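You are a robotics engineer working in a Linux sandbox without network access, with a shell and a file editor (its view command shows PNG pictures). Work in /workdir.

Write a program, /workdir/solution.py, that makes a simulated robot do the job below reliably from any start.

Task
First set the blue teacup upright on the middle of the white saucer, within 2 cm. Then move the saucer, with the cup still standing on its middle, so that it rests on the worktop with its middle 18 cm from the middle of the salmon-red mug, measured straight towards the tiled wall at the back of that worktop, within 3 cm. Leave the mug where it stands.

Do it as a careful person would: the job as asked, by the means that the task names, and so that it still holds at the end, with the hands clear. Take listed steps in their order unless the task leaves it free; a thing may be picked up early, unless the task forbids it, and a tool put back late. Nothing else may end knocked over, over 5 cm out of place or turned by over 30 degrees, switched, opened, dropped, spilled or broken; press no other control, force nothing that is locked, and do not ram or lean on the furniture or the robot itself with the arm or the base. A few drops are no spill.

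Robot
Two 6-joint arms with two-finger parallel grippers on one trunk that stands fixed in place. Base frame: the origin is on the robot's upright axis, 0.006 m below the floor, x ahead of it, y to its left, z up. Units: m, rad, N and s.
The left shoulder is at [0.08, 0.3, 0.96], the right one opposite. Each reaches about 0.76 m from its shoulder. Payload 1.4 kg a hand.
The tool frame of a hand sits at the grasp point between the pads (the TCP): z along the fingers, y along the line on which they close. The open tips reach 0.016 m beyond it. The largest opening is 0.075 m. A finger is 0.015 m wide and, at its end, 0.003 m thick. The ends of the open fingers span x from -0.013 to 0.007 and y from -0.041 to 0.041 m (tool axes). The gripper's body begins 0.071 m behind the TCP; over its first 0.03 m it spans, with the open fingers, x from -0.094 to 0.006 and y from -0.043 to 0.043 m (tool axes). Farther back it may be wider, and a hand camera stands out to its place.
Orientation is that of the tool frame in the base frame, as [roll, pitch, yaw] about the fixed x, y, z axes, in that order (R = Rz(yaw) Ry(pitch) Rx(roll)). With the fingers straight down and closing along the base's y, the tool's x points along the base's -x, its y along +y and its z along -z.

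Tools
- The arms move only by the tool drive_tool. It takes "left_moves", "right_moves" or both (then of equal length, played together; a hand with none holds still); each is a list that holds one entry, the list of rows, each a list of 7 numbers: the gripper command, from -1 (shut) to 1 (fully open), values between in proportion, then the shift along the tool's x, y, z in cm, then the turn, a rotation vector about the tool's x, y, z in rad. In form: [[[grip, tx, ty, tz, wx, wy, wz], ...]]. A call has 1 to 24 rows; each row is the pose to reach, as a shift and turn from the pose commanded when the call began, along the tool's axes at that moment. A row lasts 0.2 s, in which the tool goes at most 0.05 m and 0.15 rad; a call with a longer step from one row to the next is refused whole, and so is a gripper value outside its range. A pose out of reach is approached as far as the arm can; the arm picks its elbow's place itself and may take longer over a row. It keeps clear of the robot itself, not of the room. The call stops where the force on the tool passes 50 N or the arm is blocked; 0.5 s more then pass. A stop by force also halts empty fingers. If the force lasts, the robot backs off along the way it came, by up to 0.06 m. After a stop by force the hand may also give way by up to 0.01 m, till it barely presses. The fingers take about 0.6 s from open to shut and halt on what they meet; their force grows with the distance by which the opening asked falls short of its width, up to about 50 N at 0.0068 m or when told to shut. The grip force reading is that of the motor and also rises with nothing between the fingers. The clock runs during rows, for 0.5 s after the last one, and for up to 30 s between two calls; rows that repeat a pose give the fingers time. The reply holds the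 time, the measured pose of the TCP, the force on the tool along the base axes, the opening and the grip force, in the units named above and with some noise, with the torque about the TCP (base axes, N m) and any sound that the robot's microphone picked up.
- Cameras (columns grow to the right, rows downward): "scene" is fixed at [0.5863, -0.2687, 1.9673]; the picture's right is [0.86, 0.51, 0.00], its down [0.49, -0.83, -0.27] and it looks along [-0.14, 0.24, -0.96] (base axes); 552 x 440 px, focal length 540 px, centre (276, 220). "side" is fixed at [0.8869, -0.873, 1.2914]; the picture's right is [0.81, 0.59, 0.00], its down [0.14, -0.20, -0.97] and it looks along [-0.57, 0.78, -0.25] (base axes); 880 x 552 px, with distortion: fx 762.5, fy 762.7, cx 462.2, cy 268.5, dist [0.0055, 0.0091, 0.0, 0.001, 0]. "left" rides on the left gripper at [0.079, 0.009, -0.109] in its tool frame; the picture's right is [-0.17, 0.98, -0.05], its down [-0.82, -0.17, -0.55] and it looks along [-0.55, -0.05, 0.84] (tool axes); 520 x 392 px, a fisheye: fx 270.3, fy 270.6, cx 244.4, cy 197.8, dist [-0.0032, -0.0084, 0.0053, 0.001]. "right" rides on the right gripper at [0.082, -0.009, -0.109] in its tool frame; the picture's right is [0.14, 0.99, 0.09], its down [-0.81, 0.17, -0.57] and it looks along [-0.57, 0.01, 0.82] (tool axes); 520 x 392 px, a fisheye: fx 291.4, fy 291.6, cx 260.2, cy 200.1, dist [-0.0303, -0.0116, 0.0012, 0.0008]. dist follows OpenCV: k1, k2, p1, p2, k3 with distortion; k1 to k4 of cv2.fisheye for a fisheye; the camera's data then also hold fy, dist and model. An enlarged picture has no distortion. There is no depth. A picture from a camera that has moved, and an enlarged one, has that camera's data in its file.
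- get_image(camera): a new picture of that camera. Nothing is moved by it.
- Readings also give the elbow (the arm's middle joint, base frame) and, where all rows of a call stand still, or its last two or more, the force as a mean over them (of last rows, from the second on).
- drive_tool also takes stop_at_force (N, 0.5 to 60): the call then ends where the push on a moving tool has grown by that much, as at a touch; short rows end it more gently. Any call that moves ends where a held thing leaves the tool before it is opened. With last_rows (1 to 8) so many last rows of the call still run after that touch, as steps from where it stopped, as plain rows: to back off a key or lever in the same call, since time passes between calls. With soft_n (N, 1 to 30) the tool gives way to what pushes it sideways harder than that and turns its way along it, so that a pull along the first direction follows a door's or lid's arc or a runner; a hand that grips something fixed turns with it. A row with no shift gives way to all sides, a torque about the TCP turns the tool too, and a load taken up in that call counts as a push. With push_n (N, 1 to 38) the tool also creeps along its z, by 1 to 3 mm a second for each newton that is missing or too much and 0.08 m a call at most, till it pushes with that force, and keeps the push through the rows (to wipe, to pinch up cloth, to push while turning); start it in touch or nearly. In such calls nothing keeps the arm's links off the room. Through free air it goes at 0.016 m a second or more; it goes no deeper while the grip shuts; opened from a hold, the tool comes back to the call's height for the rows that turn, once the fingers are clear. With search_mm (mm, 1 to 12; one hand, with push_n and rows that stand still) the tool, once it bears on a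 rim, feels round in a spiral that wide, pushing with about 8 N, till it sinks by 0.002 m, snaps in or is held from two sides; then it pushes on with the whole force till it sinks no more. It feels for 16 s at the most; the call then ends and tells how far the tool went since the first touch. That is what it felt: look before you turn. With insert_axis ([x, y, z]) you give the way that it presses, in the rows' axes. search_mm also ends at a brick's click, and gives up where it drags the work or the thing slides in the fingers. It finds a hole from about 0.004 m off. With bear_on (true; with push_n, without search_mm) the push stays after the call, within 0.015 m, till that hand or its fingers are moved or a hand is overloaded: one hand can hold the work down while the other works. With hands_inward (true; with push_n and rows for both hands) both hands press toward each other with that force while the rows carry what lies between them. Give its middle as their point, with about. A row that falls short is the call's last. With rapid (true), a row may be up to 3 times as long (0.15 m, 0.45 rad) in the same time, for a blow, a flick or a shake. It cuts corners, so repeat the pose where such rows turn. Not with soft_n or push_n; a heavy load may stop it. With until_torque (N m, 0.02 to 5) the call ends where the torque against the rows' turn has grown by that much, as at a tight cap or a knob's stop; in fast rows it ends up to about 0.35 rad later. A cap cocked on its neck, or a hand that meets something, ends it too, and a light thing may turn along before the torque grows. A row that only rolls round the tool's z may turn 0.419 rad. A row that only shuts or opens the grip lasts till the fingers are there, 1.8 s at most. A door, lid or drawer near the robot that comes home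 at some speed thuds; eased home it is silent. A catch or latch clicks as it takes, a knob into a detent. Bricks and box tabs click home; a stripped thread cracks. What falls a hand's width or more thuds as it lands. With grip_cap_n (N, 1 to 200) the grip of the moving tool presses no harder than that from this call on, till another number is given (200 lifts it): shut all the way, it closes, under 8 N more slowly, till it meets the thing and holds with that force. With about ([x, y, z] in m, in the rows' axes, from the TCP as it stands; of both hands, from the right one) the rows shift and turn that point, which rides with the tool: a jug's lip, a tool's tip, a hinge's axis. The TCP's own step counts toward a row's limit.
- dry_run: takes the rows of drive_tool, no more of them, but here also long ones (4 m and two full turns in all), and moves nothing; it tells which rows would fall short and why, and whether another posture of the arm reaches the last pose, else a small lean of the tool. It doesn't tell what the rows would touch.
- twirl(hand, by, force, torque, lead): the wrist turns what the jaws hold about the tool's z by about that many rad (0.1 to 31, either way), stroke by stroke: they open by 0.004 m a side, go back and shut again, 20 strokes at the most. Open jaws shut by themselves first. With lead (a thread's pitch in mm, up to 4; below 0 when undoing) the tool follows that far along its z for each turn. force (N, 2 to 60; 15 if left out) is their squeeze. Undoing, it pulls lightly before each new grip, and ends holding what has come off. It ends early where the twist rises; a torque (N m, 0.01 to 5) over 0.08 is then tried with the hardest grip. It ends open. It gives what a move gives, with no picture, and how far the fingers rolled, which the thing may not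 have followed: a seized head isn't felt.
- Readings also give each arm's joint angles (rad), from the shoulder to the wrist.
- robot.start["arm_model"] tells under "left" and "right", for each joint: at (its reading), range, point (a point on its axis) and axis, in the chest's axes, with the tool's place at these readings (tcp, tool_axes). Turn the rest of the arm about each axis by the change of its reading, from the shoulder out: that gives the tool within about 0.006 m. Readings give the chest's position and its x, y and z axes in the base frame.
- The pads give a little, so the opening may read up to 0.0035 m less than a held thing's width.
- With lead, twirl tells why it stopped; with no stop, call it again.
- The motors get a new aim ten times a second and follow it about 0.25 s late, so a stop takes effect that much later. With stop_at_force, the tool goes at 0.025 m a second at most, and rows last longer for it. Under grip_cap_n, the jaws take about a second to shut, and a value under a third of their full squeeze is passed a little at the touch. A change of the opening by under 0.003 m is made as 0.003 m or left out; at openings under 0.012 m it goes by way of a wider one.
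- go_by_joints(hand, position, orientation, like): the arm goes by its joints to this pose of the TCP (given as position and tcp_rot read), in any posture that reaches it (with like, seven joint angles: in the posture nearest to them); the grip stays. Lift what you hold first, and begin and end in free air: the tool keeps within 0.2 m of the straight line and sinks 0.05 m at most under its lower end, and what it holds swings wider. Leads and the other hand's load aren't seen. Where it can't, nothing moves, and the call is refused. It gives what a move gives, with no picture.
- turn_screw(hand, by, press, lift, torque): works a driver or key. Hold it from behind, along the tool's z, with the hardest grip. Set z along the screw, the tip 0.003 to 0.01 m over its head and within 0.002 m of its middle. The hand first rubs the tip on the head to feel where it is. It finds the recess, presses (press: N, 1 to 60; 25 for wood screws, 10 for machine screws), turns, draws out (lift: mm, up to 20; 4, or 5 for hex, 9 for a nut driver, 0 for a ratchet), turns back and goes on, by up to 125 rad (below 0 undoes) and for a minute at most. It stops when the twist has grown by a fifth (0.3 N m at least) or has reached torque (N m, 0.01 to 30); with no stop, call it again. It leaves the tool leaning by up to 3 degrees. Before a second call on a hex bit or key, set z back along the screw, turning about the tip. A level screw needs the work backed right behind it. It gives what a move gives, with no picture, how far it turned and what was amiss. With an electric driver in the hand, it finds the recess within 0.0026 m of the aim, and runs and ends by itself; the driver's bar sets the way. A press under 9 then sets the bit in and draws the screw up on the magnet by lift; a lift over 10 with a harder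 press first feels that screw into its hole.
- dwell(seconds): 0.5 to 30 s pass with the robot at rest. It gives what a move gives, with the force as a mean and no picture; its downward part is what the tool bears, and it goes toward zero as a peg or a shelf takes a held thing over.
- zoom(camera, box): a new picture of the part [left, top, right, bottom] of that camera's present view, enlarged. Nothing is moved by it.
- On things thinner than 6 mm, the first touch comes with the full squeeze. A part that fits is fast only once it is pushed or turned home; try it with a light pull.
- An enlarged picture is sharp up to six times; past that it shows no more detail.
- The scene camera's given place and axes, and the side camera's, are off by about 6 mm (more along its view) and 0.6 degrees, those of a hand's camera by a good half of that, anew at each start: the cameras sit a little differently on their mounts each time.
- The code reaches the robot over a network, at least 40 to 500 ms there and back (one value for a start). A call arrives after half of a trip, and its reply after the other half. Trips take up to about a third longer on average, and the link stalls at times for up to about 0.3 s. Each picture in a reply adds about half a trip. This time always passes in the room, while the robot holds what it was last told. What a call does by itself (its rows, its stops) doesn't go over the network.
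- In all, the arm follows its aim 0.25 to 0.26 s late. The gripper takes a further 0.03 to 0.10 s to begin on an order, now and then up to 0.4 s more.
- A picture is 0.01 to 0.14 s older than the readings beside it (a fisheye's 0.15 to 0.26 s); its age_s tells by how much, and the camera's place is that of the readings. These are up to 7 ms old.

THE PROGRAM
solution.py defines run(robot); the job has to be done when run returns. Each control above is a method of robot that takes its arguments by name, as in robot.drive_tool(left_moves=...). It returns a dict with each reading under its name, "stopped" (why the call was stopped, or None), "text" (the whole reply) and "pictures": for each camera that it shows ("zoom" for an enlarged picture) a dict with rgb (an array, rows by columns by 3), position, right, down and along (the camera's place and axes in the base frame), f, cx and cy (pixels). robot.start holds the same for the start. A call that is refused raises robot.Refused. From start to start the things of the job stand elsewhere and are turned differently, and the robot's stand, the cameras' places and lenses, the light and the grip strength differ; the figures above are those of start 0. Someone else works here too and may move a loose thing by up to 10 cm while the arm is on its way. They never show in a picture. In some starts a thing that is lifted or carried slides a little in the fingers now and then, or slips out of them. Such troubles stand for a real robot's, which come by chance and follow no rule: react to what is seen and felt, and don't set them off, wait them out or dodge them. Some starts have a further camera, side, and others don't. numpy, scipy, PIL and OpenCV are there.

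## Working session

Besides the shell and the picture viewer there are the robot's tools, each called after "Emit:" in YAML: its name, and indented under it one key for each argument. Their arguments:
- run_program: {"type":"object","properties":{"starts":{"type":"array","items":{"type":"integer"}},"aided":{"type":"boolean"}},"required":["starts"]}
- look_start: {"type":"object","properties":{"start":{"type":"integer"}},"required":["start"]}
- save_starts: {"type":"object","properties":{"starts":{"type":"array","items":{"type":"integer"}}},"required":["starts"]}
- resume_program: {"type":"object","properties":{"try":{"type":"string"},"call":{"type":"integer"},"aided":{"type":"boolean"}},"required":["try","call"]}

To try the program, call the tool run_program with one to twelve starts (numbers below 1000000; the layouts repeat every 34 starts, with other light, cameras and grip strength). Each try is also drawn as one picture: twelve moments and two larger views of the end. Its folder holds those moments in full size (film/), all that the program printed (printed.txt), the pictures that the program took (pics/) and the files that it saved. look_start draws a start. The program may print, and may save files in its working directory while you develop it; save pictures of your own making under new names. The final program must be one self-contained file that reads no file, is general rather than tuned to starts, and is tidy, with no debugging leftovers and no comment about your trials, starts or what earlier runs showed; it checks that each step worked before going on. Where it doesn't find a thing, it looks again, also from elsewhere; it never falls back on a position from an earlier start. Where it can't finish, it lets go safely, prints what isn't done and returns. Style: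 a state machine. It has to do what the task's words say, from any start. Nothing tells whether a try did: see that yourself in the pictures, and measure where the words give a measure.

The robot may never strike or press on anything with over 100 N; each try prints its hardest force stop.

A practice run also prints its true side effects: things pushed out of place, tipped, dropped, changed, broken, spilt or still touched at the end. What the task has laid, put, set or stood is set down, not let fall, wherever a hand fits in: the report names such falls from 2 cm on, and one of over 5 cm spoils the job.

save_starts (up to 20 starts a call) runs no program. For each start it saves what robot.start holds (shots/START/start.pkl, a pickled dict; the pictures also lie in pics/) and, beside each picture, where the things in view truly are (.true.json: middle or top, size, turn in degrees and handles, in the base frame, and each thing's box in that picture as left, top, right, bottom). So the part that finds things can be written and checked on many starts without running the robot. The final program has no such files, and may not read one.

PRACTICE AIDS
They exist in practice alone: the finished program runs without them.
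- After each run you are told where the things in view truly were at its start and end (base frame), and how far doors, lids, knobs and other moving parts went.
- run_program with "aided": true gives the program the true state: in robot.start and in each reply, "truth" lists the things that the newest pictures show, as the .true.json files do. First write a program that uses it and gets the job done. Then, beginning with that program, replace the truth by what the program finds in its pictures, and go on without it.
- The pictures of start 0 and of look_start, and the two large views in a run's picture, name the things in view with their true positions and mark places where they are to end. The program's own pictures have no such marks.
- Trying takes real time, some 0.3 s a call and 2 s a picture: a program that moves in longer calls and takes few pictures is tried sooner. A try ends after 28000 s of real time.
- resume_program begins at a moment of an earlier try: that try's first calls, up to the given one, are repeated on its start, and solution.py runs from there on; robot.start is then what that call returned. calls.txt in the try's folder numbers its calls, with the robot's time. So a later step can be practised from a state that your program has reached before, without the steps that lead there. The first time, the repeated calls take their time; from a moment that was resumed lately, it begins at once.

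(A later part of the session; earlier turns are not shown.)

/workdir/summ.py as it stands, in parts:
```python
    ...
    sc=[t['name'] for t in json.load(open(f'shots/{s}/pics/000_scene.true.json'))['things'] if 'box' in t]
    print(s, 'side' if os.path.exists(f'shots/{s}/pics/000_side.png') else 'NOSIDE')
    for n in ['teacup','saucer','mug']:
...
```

```bash
cd /workdir; mkdir -p v; cat > mont.py <<'E'
import cv2,numpy as np,sys
def mont(ims,cols,labels=None,scale=1):
    h=max(i.shape[0] for i in ims);w=max(i.shape[1] for i in ims)
    rows=(len(ims)+cols-1)//cols
    M=np.zeros((rows*h,cols*w,3),np.uint8)
    for k,i in enumerate(ims):
        i=i.copy()
        if i.ndim==2: i=cv2.cvtColor(i,cv2.COLOR_GRAY2BGR)
        if labels: cv2.putText(i,str(labels[k]),(5,22),0,0.7,(0,255,0),2)
        M[k//cols*h:k//cols*h+i.shape[0],k%cols*w:k%cols*w+i.shape[1]]=i
    if scale!=1: M=cv2.resize(M,None,fx=scale,fy=scale,interpolation=cv2.INTER_AREA)
    return M
if __name__=='__main__':
    for a in range(3):
        ss=list(range(a*12,a*12+12))
        cv2.imwrite(f'v/scene{a}.png',mont([cv2.imread(f'shots/{s}/pics/000_scene.png') for s in ss],4,ss,0.9))
    ss=list(range(12))
    cv2.imwrite(f'v/side0.png',mont([cv2.imread(f'shots/{s}/pics/000_side.png') for s in ss],3,ss,0.7))
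E
python mont.py; for s in 0 1 2 3 4 5 6 7 34 35; do cat shots/$s/pics/000_scene.json; echo; done
```

```text
{"position": [0.5863, -0.2687, 1.9673], "right": [0.8627, 0.5058, 0.0], "down": [0.4865, -0.8297, -0.2736], "along": [-0.1384, 0.236, -0.9618], "f": 540.2, "cx": 276.0, "cy": 220.0, "age_s": 0.091}
{"position": [0.0991, 0.0729, 2.2203], "right": [-0.2344, -0.9721, 0.0], "down": [-0.9191, 0.2216, -0.3257], "along": [0.3166, -0.0764, -0.9455], "f": 604.4, "cx": 276.0, "cy": 220.0, "age_s": 0.036}
{"position": [0.8404, -0.1698, 1.9262], "right": [0.5029, 0.8644, 0.0], "down": [0.8113, -0.472, -0.345], "along": [-0.2982, 0.1735, -0.9386], "f": 547.2, "cx": 276.0, "cy": 220.0, "age_s": 0.102}
{"position": [0.4742, -0.1985, 1.9248], "right": [0.9814, -0.192, 0.0], "down": [-0.1855, -0.948, -0.2588], "along": [0.0497, 0.254, -0.9659], "f": 604.4, "cx": 276.0, "cy": 220.0, "age_s": 0.043}
{"position": [0.5084, 0.2031, 1.9021], "right": [-0.9931, 0.1176, 0.0], "down": [0.1142, 0.965, -0.236], "along": [-0.0277, -0.2344, -0.9717], "f": 604.4, "cx": 276.0, "cy": 220.0, "age_s": 0.073}
{"position": [0.2257, 0.0579, 1.941], "right": [-0.6087, -0.7934, 0.0], "down": [-0.7593, 0.5826, -0.2898], "along": [0.23, -0.1764, -0.9571], "f": 517.7, "cx": 276.0, "cy": 220.0, "age_s": 0.085}
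{"position": [0.4286, -0.2433, 1.9647], "right": [0.9922, -0.1243, 0.0], "down": [-0.1194, -0.9536, -0.2765], "along": [0.0344, 0.2743, -0.961], "f": 604.4, "cx": 276.0, "cy": 220.0, "age_s": 0.053}
{"position": [0.5262, -0.2739, 1.9393], "right": [0.865, 0.5019, 0.0], "down": [0.4821, -0.8309, -0.2778], "along": [-0.1394, 0.2403, -0.9606], "f": 554.1, "cx": 276.0, "cy": 220.0, "age_s": 0.024}
{"position": [0.6389, 0.0565, 1.9587], "right": [-0.7423, 0.6701, 0.0], "down": [0.6338, 0.702, -0.3248], "along": [-0.2176, -0.2411, -0.9458], "f": 596.3, "cx": 276.0, "cy": 220.0, "age_s": 0.072}
{"position": [0.0435, 0.1635, 2.1874], "right": [-0.4497, -0.8932, 0.0], "down": [-0.8271, 0.4164, -0.3774], "along": [0.3371, -0.1697, -0.9261], "f": 604.4, "cx": 276.0, "cy": 220.0, "age_s": 0.109}
```

View /workdir/v/scene0.png

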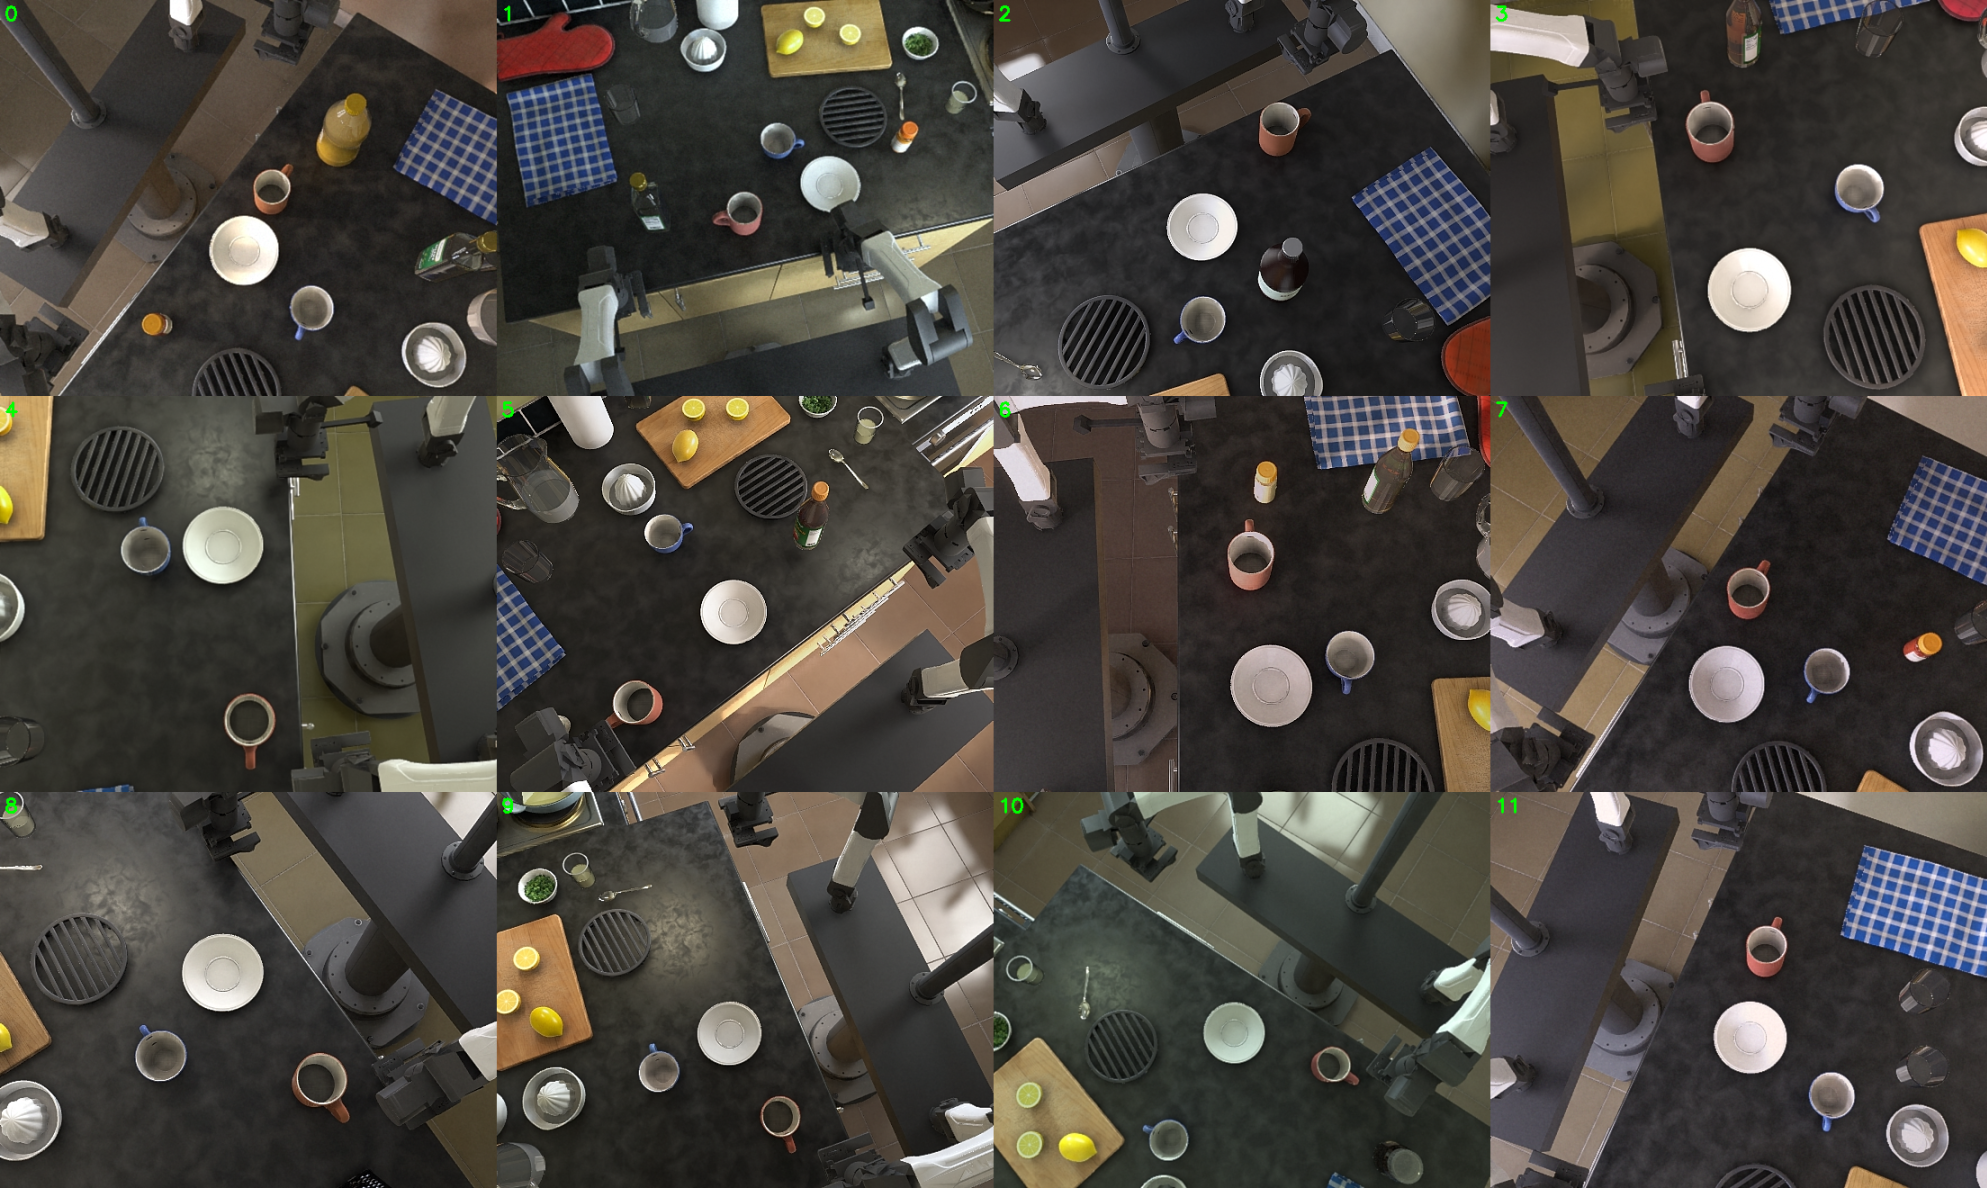

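View /workdir/v/scene1.png

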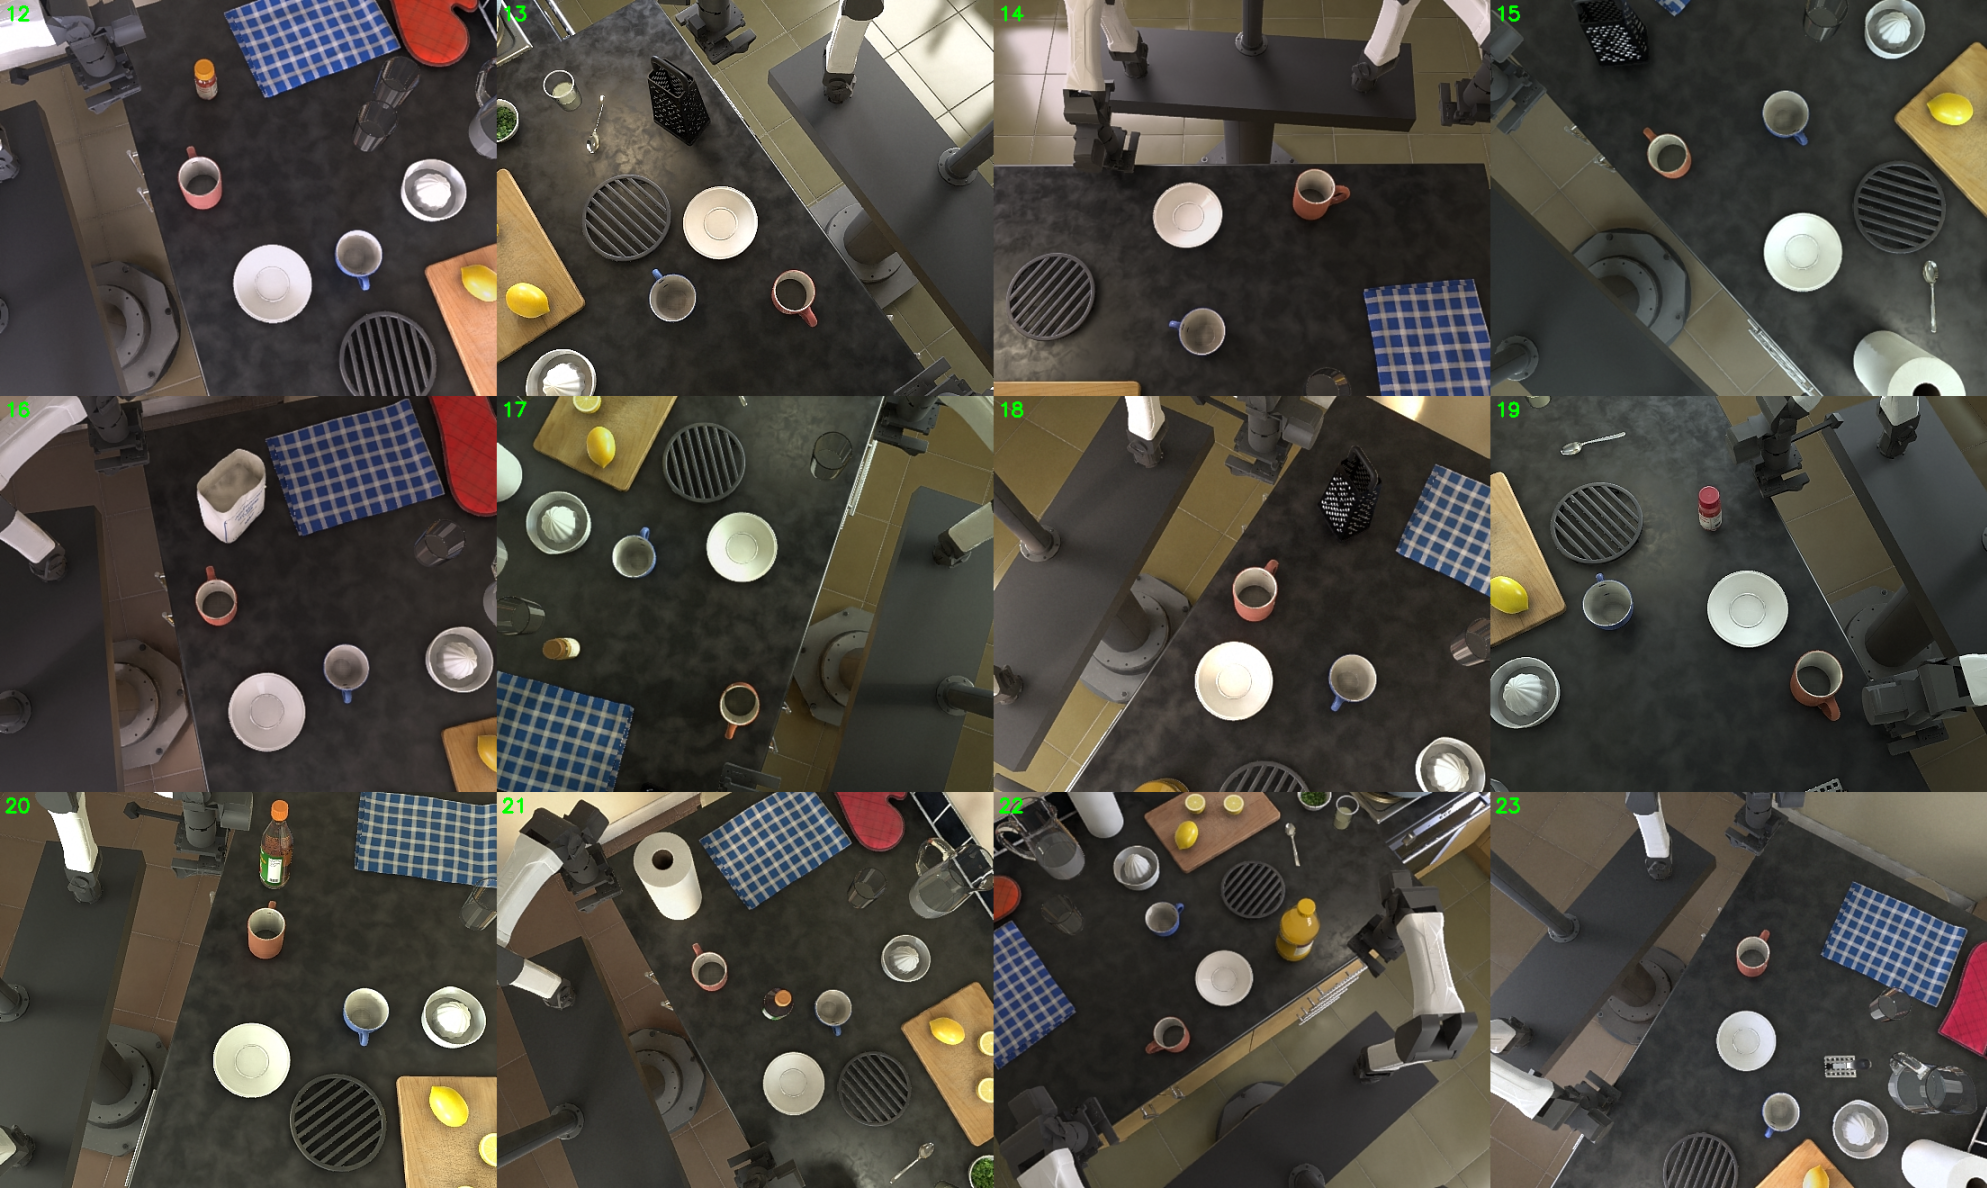

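View /workdir/v/scene2.png

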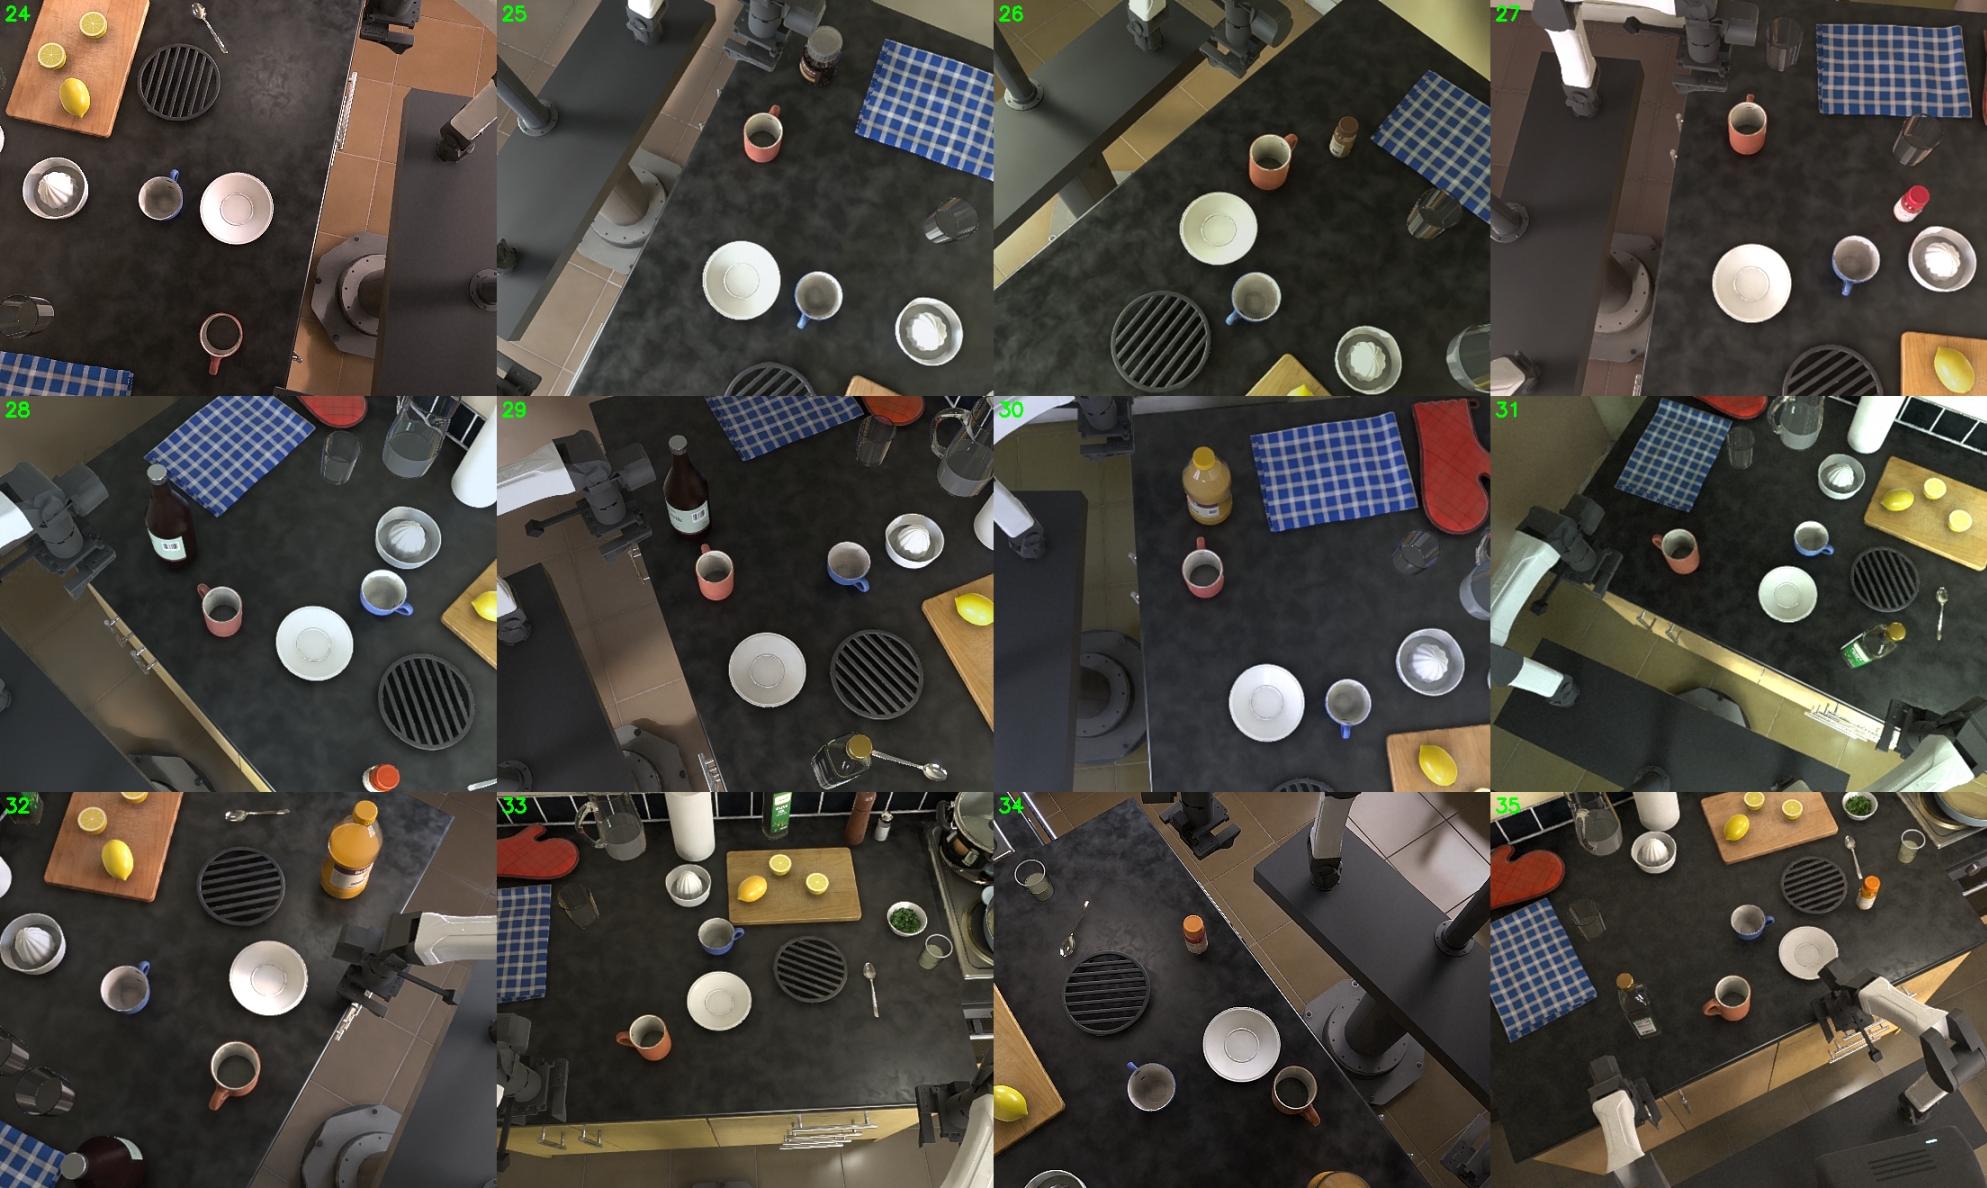

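View /workdir/v/side0.png

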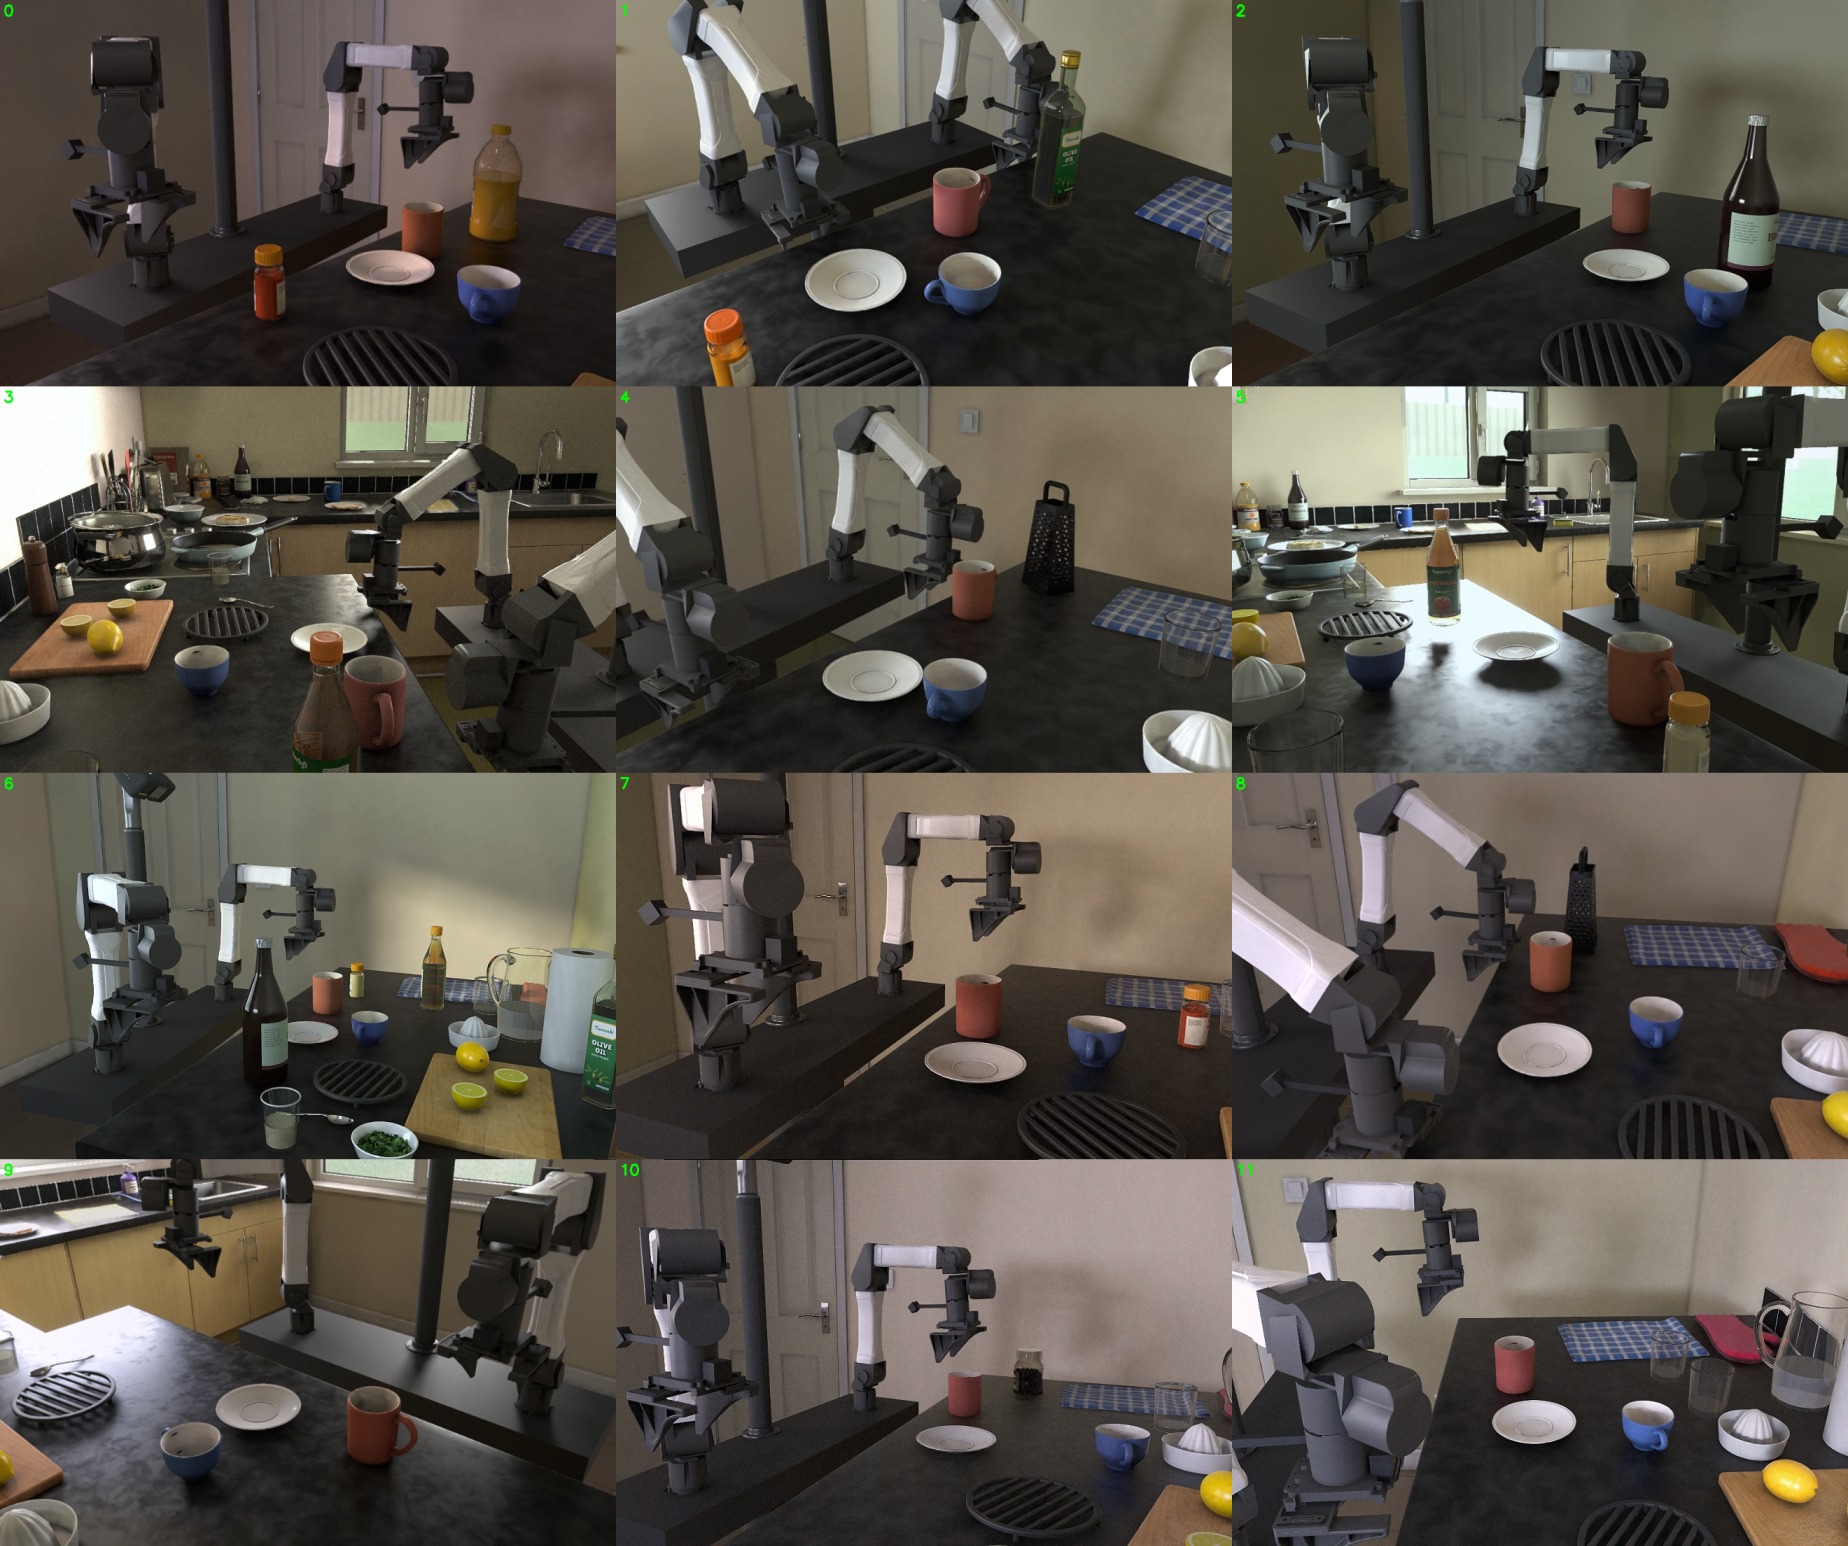

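```bash
cd /workdir; cat > lib.py <<'E'
import json,glob,pickle,os
import numpy as np, cv2
from mont import mont
def start(s): return pickle.load(open(f'shots/{s}/start.pkl','rb'))
def truth(s):
    th={}
    for f in glob.glob(f'shots/{s}/pics/*.true.json'):
        for t in json.load(open(f))['things']: th[t['name']]=t
    return th
def body(t):
    y=np.radians(t['yaw']); o=(t['size'][0]-t['size'][1])/2
    return np.array(t['centre'][:2])-o*np.array([np.cos(y),np.sin(y)])
def layout(s):
    th=truth(s); a=np.radians(th['mug']['yaw']-90)
    m=body(th['mug'])
    return dict(cup=body(th['teacup']),saucer=np.array(th['saucer']['centre'][:2]),mug=m,goal=m+0.18*np.array([np.cos(a),np.sin(a)]),z=th['saucer']['foot_top_z'][0],ang=a,hy=np.radians(th['teacup']['yaw']),mugr=th['mug']['size'][1]/2,mugh=th['mug']['size'][2])
def proj(c,P):
    P=np.asarray(P,float); d=P-np.array(c['position'])
    x=d@np.array(c['right']);y=d@np.array(c['down']);z=d@np.array(c['along'])
    fy=c.get('fy',c['f'])
    if c.get('model')=='fisheye':
        r=np.hypot(x,y)+1e-12; t=np.arctan2(r,z); k=c['dist']
        td=t*(1+k[0]*t**2+k[1]*t**4+k[2]*t**6+k[3]*t**8); u=x/r*td; v=y/r*td
    else:
        u=x/z;v=y/z
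        if c.get('model')=='radial':
            k=c['dist'];r2=u*u+v*v;g=1+k[0]*r2+k[1]*r2*r2+k[4]*r2**3
            u,v=u*g+2*k[2]*u*v+k[3]*(r2+2*u*u),v*g+k[2]*(r2+2*v*v)+2*k[3]*u*v
    return np.stack([c['cx']+c['f']*u,c['cy']+fy*v],-1)
E
cat > top.py <<'E'
from lib import *
ims=[]
res=0.0028
for s in range(34):
    L=layout(s); c=start(s)['pictures']['scene']
    xs=np.arange(0.98,0.28,-res); ys=np.arange(0.42,-0.5,-res)
    X,Y=np.meshgrid(xs,ys,indexing='ij')
    uv=proj(c,np.stack([X,Y,X*0+L['z']],-1)).astype(np.float32)
    im=cv2.remap(c['rgb'][:,:,::-1],uv[...,0],uv[...,1],cv2.INTER_LINEAR)
    im=(255*(im/255.)**0.7).astype(np.uint8)
    f=lambda p:(int((0.42-p[1])/res),int((0.98-p[0])/res))
    cv2.circle(im,f(L['goal']),int(0.075/res),(0,255,0),1)
    cv2.line(im,f(L['goal']),f(L['saucer']),(0,255,0),1)
    cv2.line(im,f(L['cup']),f([0.06,-0.3]),(0,255,255),1)
    cv2.drawMarker(im,f(c['position']),(0,0,255),0,8)
    ims.append(im)
cv2.imwrite('v/top.png',mont(ims,6,list(range(34))))
E
python top.py
cat > solution.py <<'E'
import numpy as np, pickle
def run(robot):
    T={t['name']:t for t in robot.start['truth']} if isinstance(robot.start['truth'],list) else robot.start['truth']
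    print(str(robot.start['truth'])[:1500])
    r=robot.zoom(camera='side',box=[630,360,790,470]); print({k:v for k,v in r.items() if k not in('pictures','text')}); print({k:(v if k!='rgb' else v.shape) for k,v in r['pictures']['zoom'].items()})
    robot.zoom(camera='side',box=[480,330,640,430])
    robot.zoom(camera='side',box=[500,50,720,250])
    robot.zoom(camera='side',box=[60,120,320,380])
    r=robot.zoom(camera='scene',box=[220,170,400,390]); print({k:(v if k!='rgb' else v.shape) for k,v in r['pictures']['zoom'].items()})
    r=robot.zoom(camera='scene',box=[0,0,552,440]); print({k:(v if k!='rgb' else v.shape) for k,v in r['pictures']['zoom'].items()})
    r=robot.zoom(camera='right',box=[130,100,390,300]); print({k:(v if k!='rgb' else v.shape) for k,v in r['pictures']['zoom'].items()})
    r=robot.drive_tool(right_moves=[[[1,0,0,-2,0,0,0],[1,0,0,-4,0,0,0]]]); print(r['text'], r['pictures'].keys(), r.keys())
    r=robot.dry_run(right_moves=[[[1,-20,0,-2,0,0,0],[1,-50,0,-4,0,0,0]]]); print(r['text'], r.keys())
    r=robot.dwell(seconds=0.5); print(r['text'],r.keys())
E
```

```text
(no output)
```

Emit:
run_program:
  starts: [0]
  aided: true

```text
start 0: the program ran to its end; ended at 3 s after 10 calls; force stops 0; side effects: none; picture: runs/003_start0/film.png
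truly, at the start (base frame, m): teacup middle [0.66, -0.175, 0.946], turned -86.0 degrees; saucer middle [0.477, -0.122, 0.925], turned -28.0 degrees; deep worktop top [0.881, -0.154, 0.916], turned -97.0 degrees; lid middle [0.403, -0.345, 1.01], turned -160.0 degrees; spice jar middle [0.403, -0.345, 0.965], turned -160.0 degrees; squash bottle middle [0.545, 0.195, 1.029], turned -151.0 degrees; squash bottle cap middle [0.545, 0.195, 1.139], turned -151.0 degrees; mug middle [0.473, 0.029, 0.961], turned 83.0 degrees; teaspoon middle [0.571, -0.545, 0.923], turned 34.0 degrees; top drawer unit drawer middle [0.526, -0.446, 0.784], slid to 0.0 (shut 0.0, open 0.475); trivet middle [0.61, -0.384, 0.924], turned -37.0 degrees
truly, at the end (base frame, m): teacup middle [0.66, -0.175, 0.946], turned -86.0 degrees; saucer middle [0.477, -0.122, 0.925], turned -28.0 degrees; deep worktop top [0.881, -0.154, 0.916], turned -97.0 degrees; lid middle [0.403, -0.345, 1.01], turned -160.0 degrees; spice jar middle [0.403, -0.345, 0.965], turned -160.0 degrees; squash bottle middle [0.545, 0.195, 1.029], turned -151.0 degrees; squash bottle cap middle [0.545, 0.195, 1.139], turned -151.0 degrees; mug middle [0.473, 0.029, 0.961], turned 83.0 degrees; teaspoon middle [0.571, -0.545, 0.923], turned 34.0 degrees; top drawer unit drawer middle [0.526, -0.446, 0.784], slid to 0.0 (shut 0.0, open 0.475); trivet middle [0.61, -0.384, 0.924], turned -37.0 degrees
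truly, parts that move: top drawer unit drawer slides from 0 (shut) to 475 (open) mm: 0 at the start, 0 to 0 on the way, 0 at the end
ight_ft_torque: [-0.03, -0.04, 0.01]
right_opening: 0.075
right_grasp_force: 0.0
right_joint angles: [-0.63, 0.024, 0.0, 1.585, 1.531, 1.578, -0.627]
right_elbow: [0.0811, -0.316, 1.2239]
right hand out of reach, approached as far as the arm can: row 1 (row 1: joint 4 at its end (1 is at the shoulder); short by 0.019 m and 0.0 rad)
right joints allow a turn about the tool's z of: [2.618, -1.047]
chest position: [-0.0001, -0.0001, 0.9601]
chest axes: [[1.0, 0.0, 0.0], [0.0, 1.0, 0.0], [0.0, 0.0, 1.0]] dict_keys([]) dict_keys(['stopped', 'text', 'clock', 'left_position', 'left_tcp_rot', 'left_contact_force', 'left_ft_torque', 'left_opening', 'left_grasp_force', 'left_joint angles', 'left_elbow', 'right_position', 'right_tcp_rot', 'right_contact_force', 'right_ft_torque', 'right_opening', 'right_grasp_force', 'right_joint angles', 'right_elbow', 'right hand out of reach, approached as far as the arm can', "right joints allow a turn about the tool's z of", 'chest position', 'chest axes', 'truth', 'pictures'])
right hand would fall short: row 1, 2 (row 1: joint 4 at its end (1 is at the shoulder); short by 0.181 m and 0.0 rad; no clear posture reaches the last pose from here) dict_keys(['stopped', 'text', 'right hand would fall short', 'truth', 'pictures'])
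clock: 3.4
left_position: [0.3054, 0.2995, 1.0326]
left_tcp_rot: [3.136, -0.002, 3.131]
left_contact_force: [-0.6, -0.1, -0.1]
left_mean force: [0.16, -0.07, 0.07]
left_ft_torque: [-0.01, 0.0, 0.0]
left_opening: 0.075
left_grasp_force: 0.0
left_joint angles: [0.005, 0.086, 0.0, 1.527, 1.531, 1.576, -0.005]
left_elbow: [0.103, 0.3002, 1.2229]
right_position: [0.2366, -0.4625, 1.0344]
right_tcp_rot: [-3.135, -0.002, 3.136]
right_contact_force: [-0.7, 0.1, -1.4]
right_mean force: [-1.08, 0.39, -1.29]
right_ft_torque: [0.03, -0.02, -0.02]
right_opening: 0.075
right_grasp_force: 0.0
right_joint angles: [-0.63, 0.024, 0.0, 1.585, 1.531, 1.578, -0.627]
right_elbow: [0.0811, -0.316, 1.2239]
chest position: [-0.0001, -0.0001, 0.9601]
chest axes: [[1.0, 0.0, 0.0], [0.0, 1.0, 0.0], [0.0, 0.0, 1.0]] dict_keys(['stopped', 'text', 'clock', 'left_position', 'left_tcp_rot', 'left_contact_force', 'left_mean force', 'left_ft_torque', 'left_opening', 'left_grasp_force', 'left_joint angles', 'left_elbow', 'right_position', 'right_tcp_rot', 'right_contact_force', 'right_mean force', 'right_ft_torque', 'right_opening', 'right_grasp_force', 'right_joint angles', 'right_elbow', 'chest position', 'chest axes', 'truth', 'pictures'])
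```

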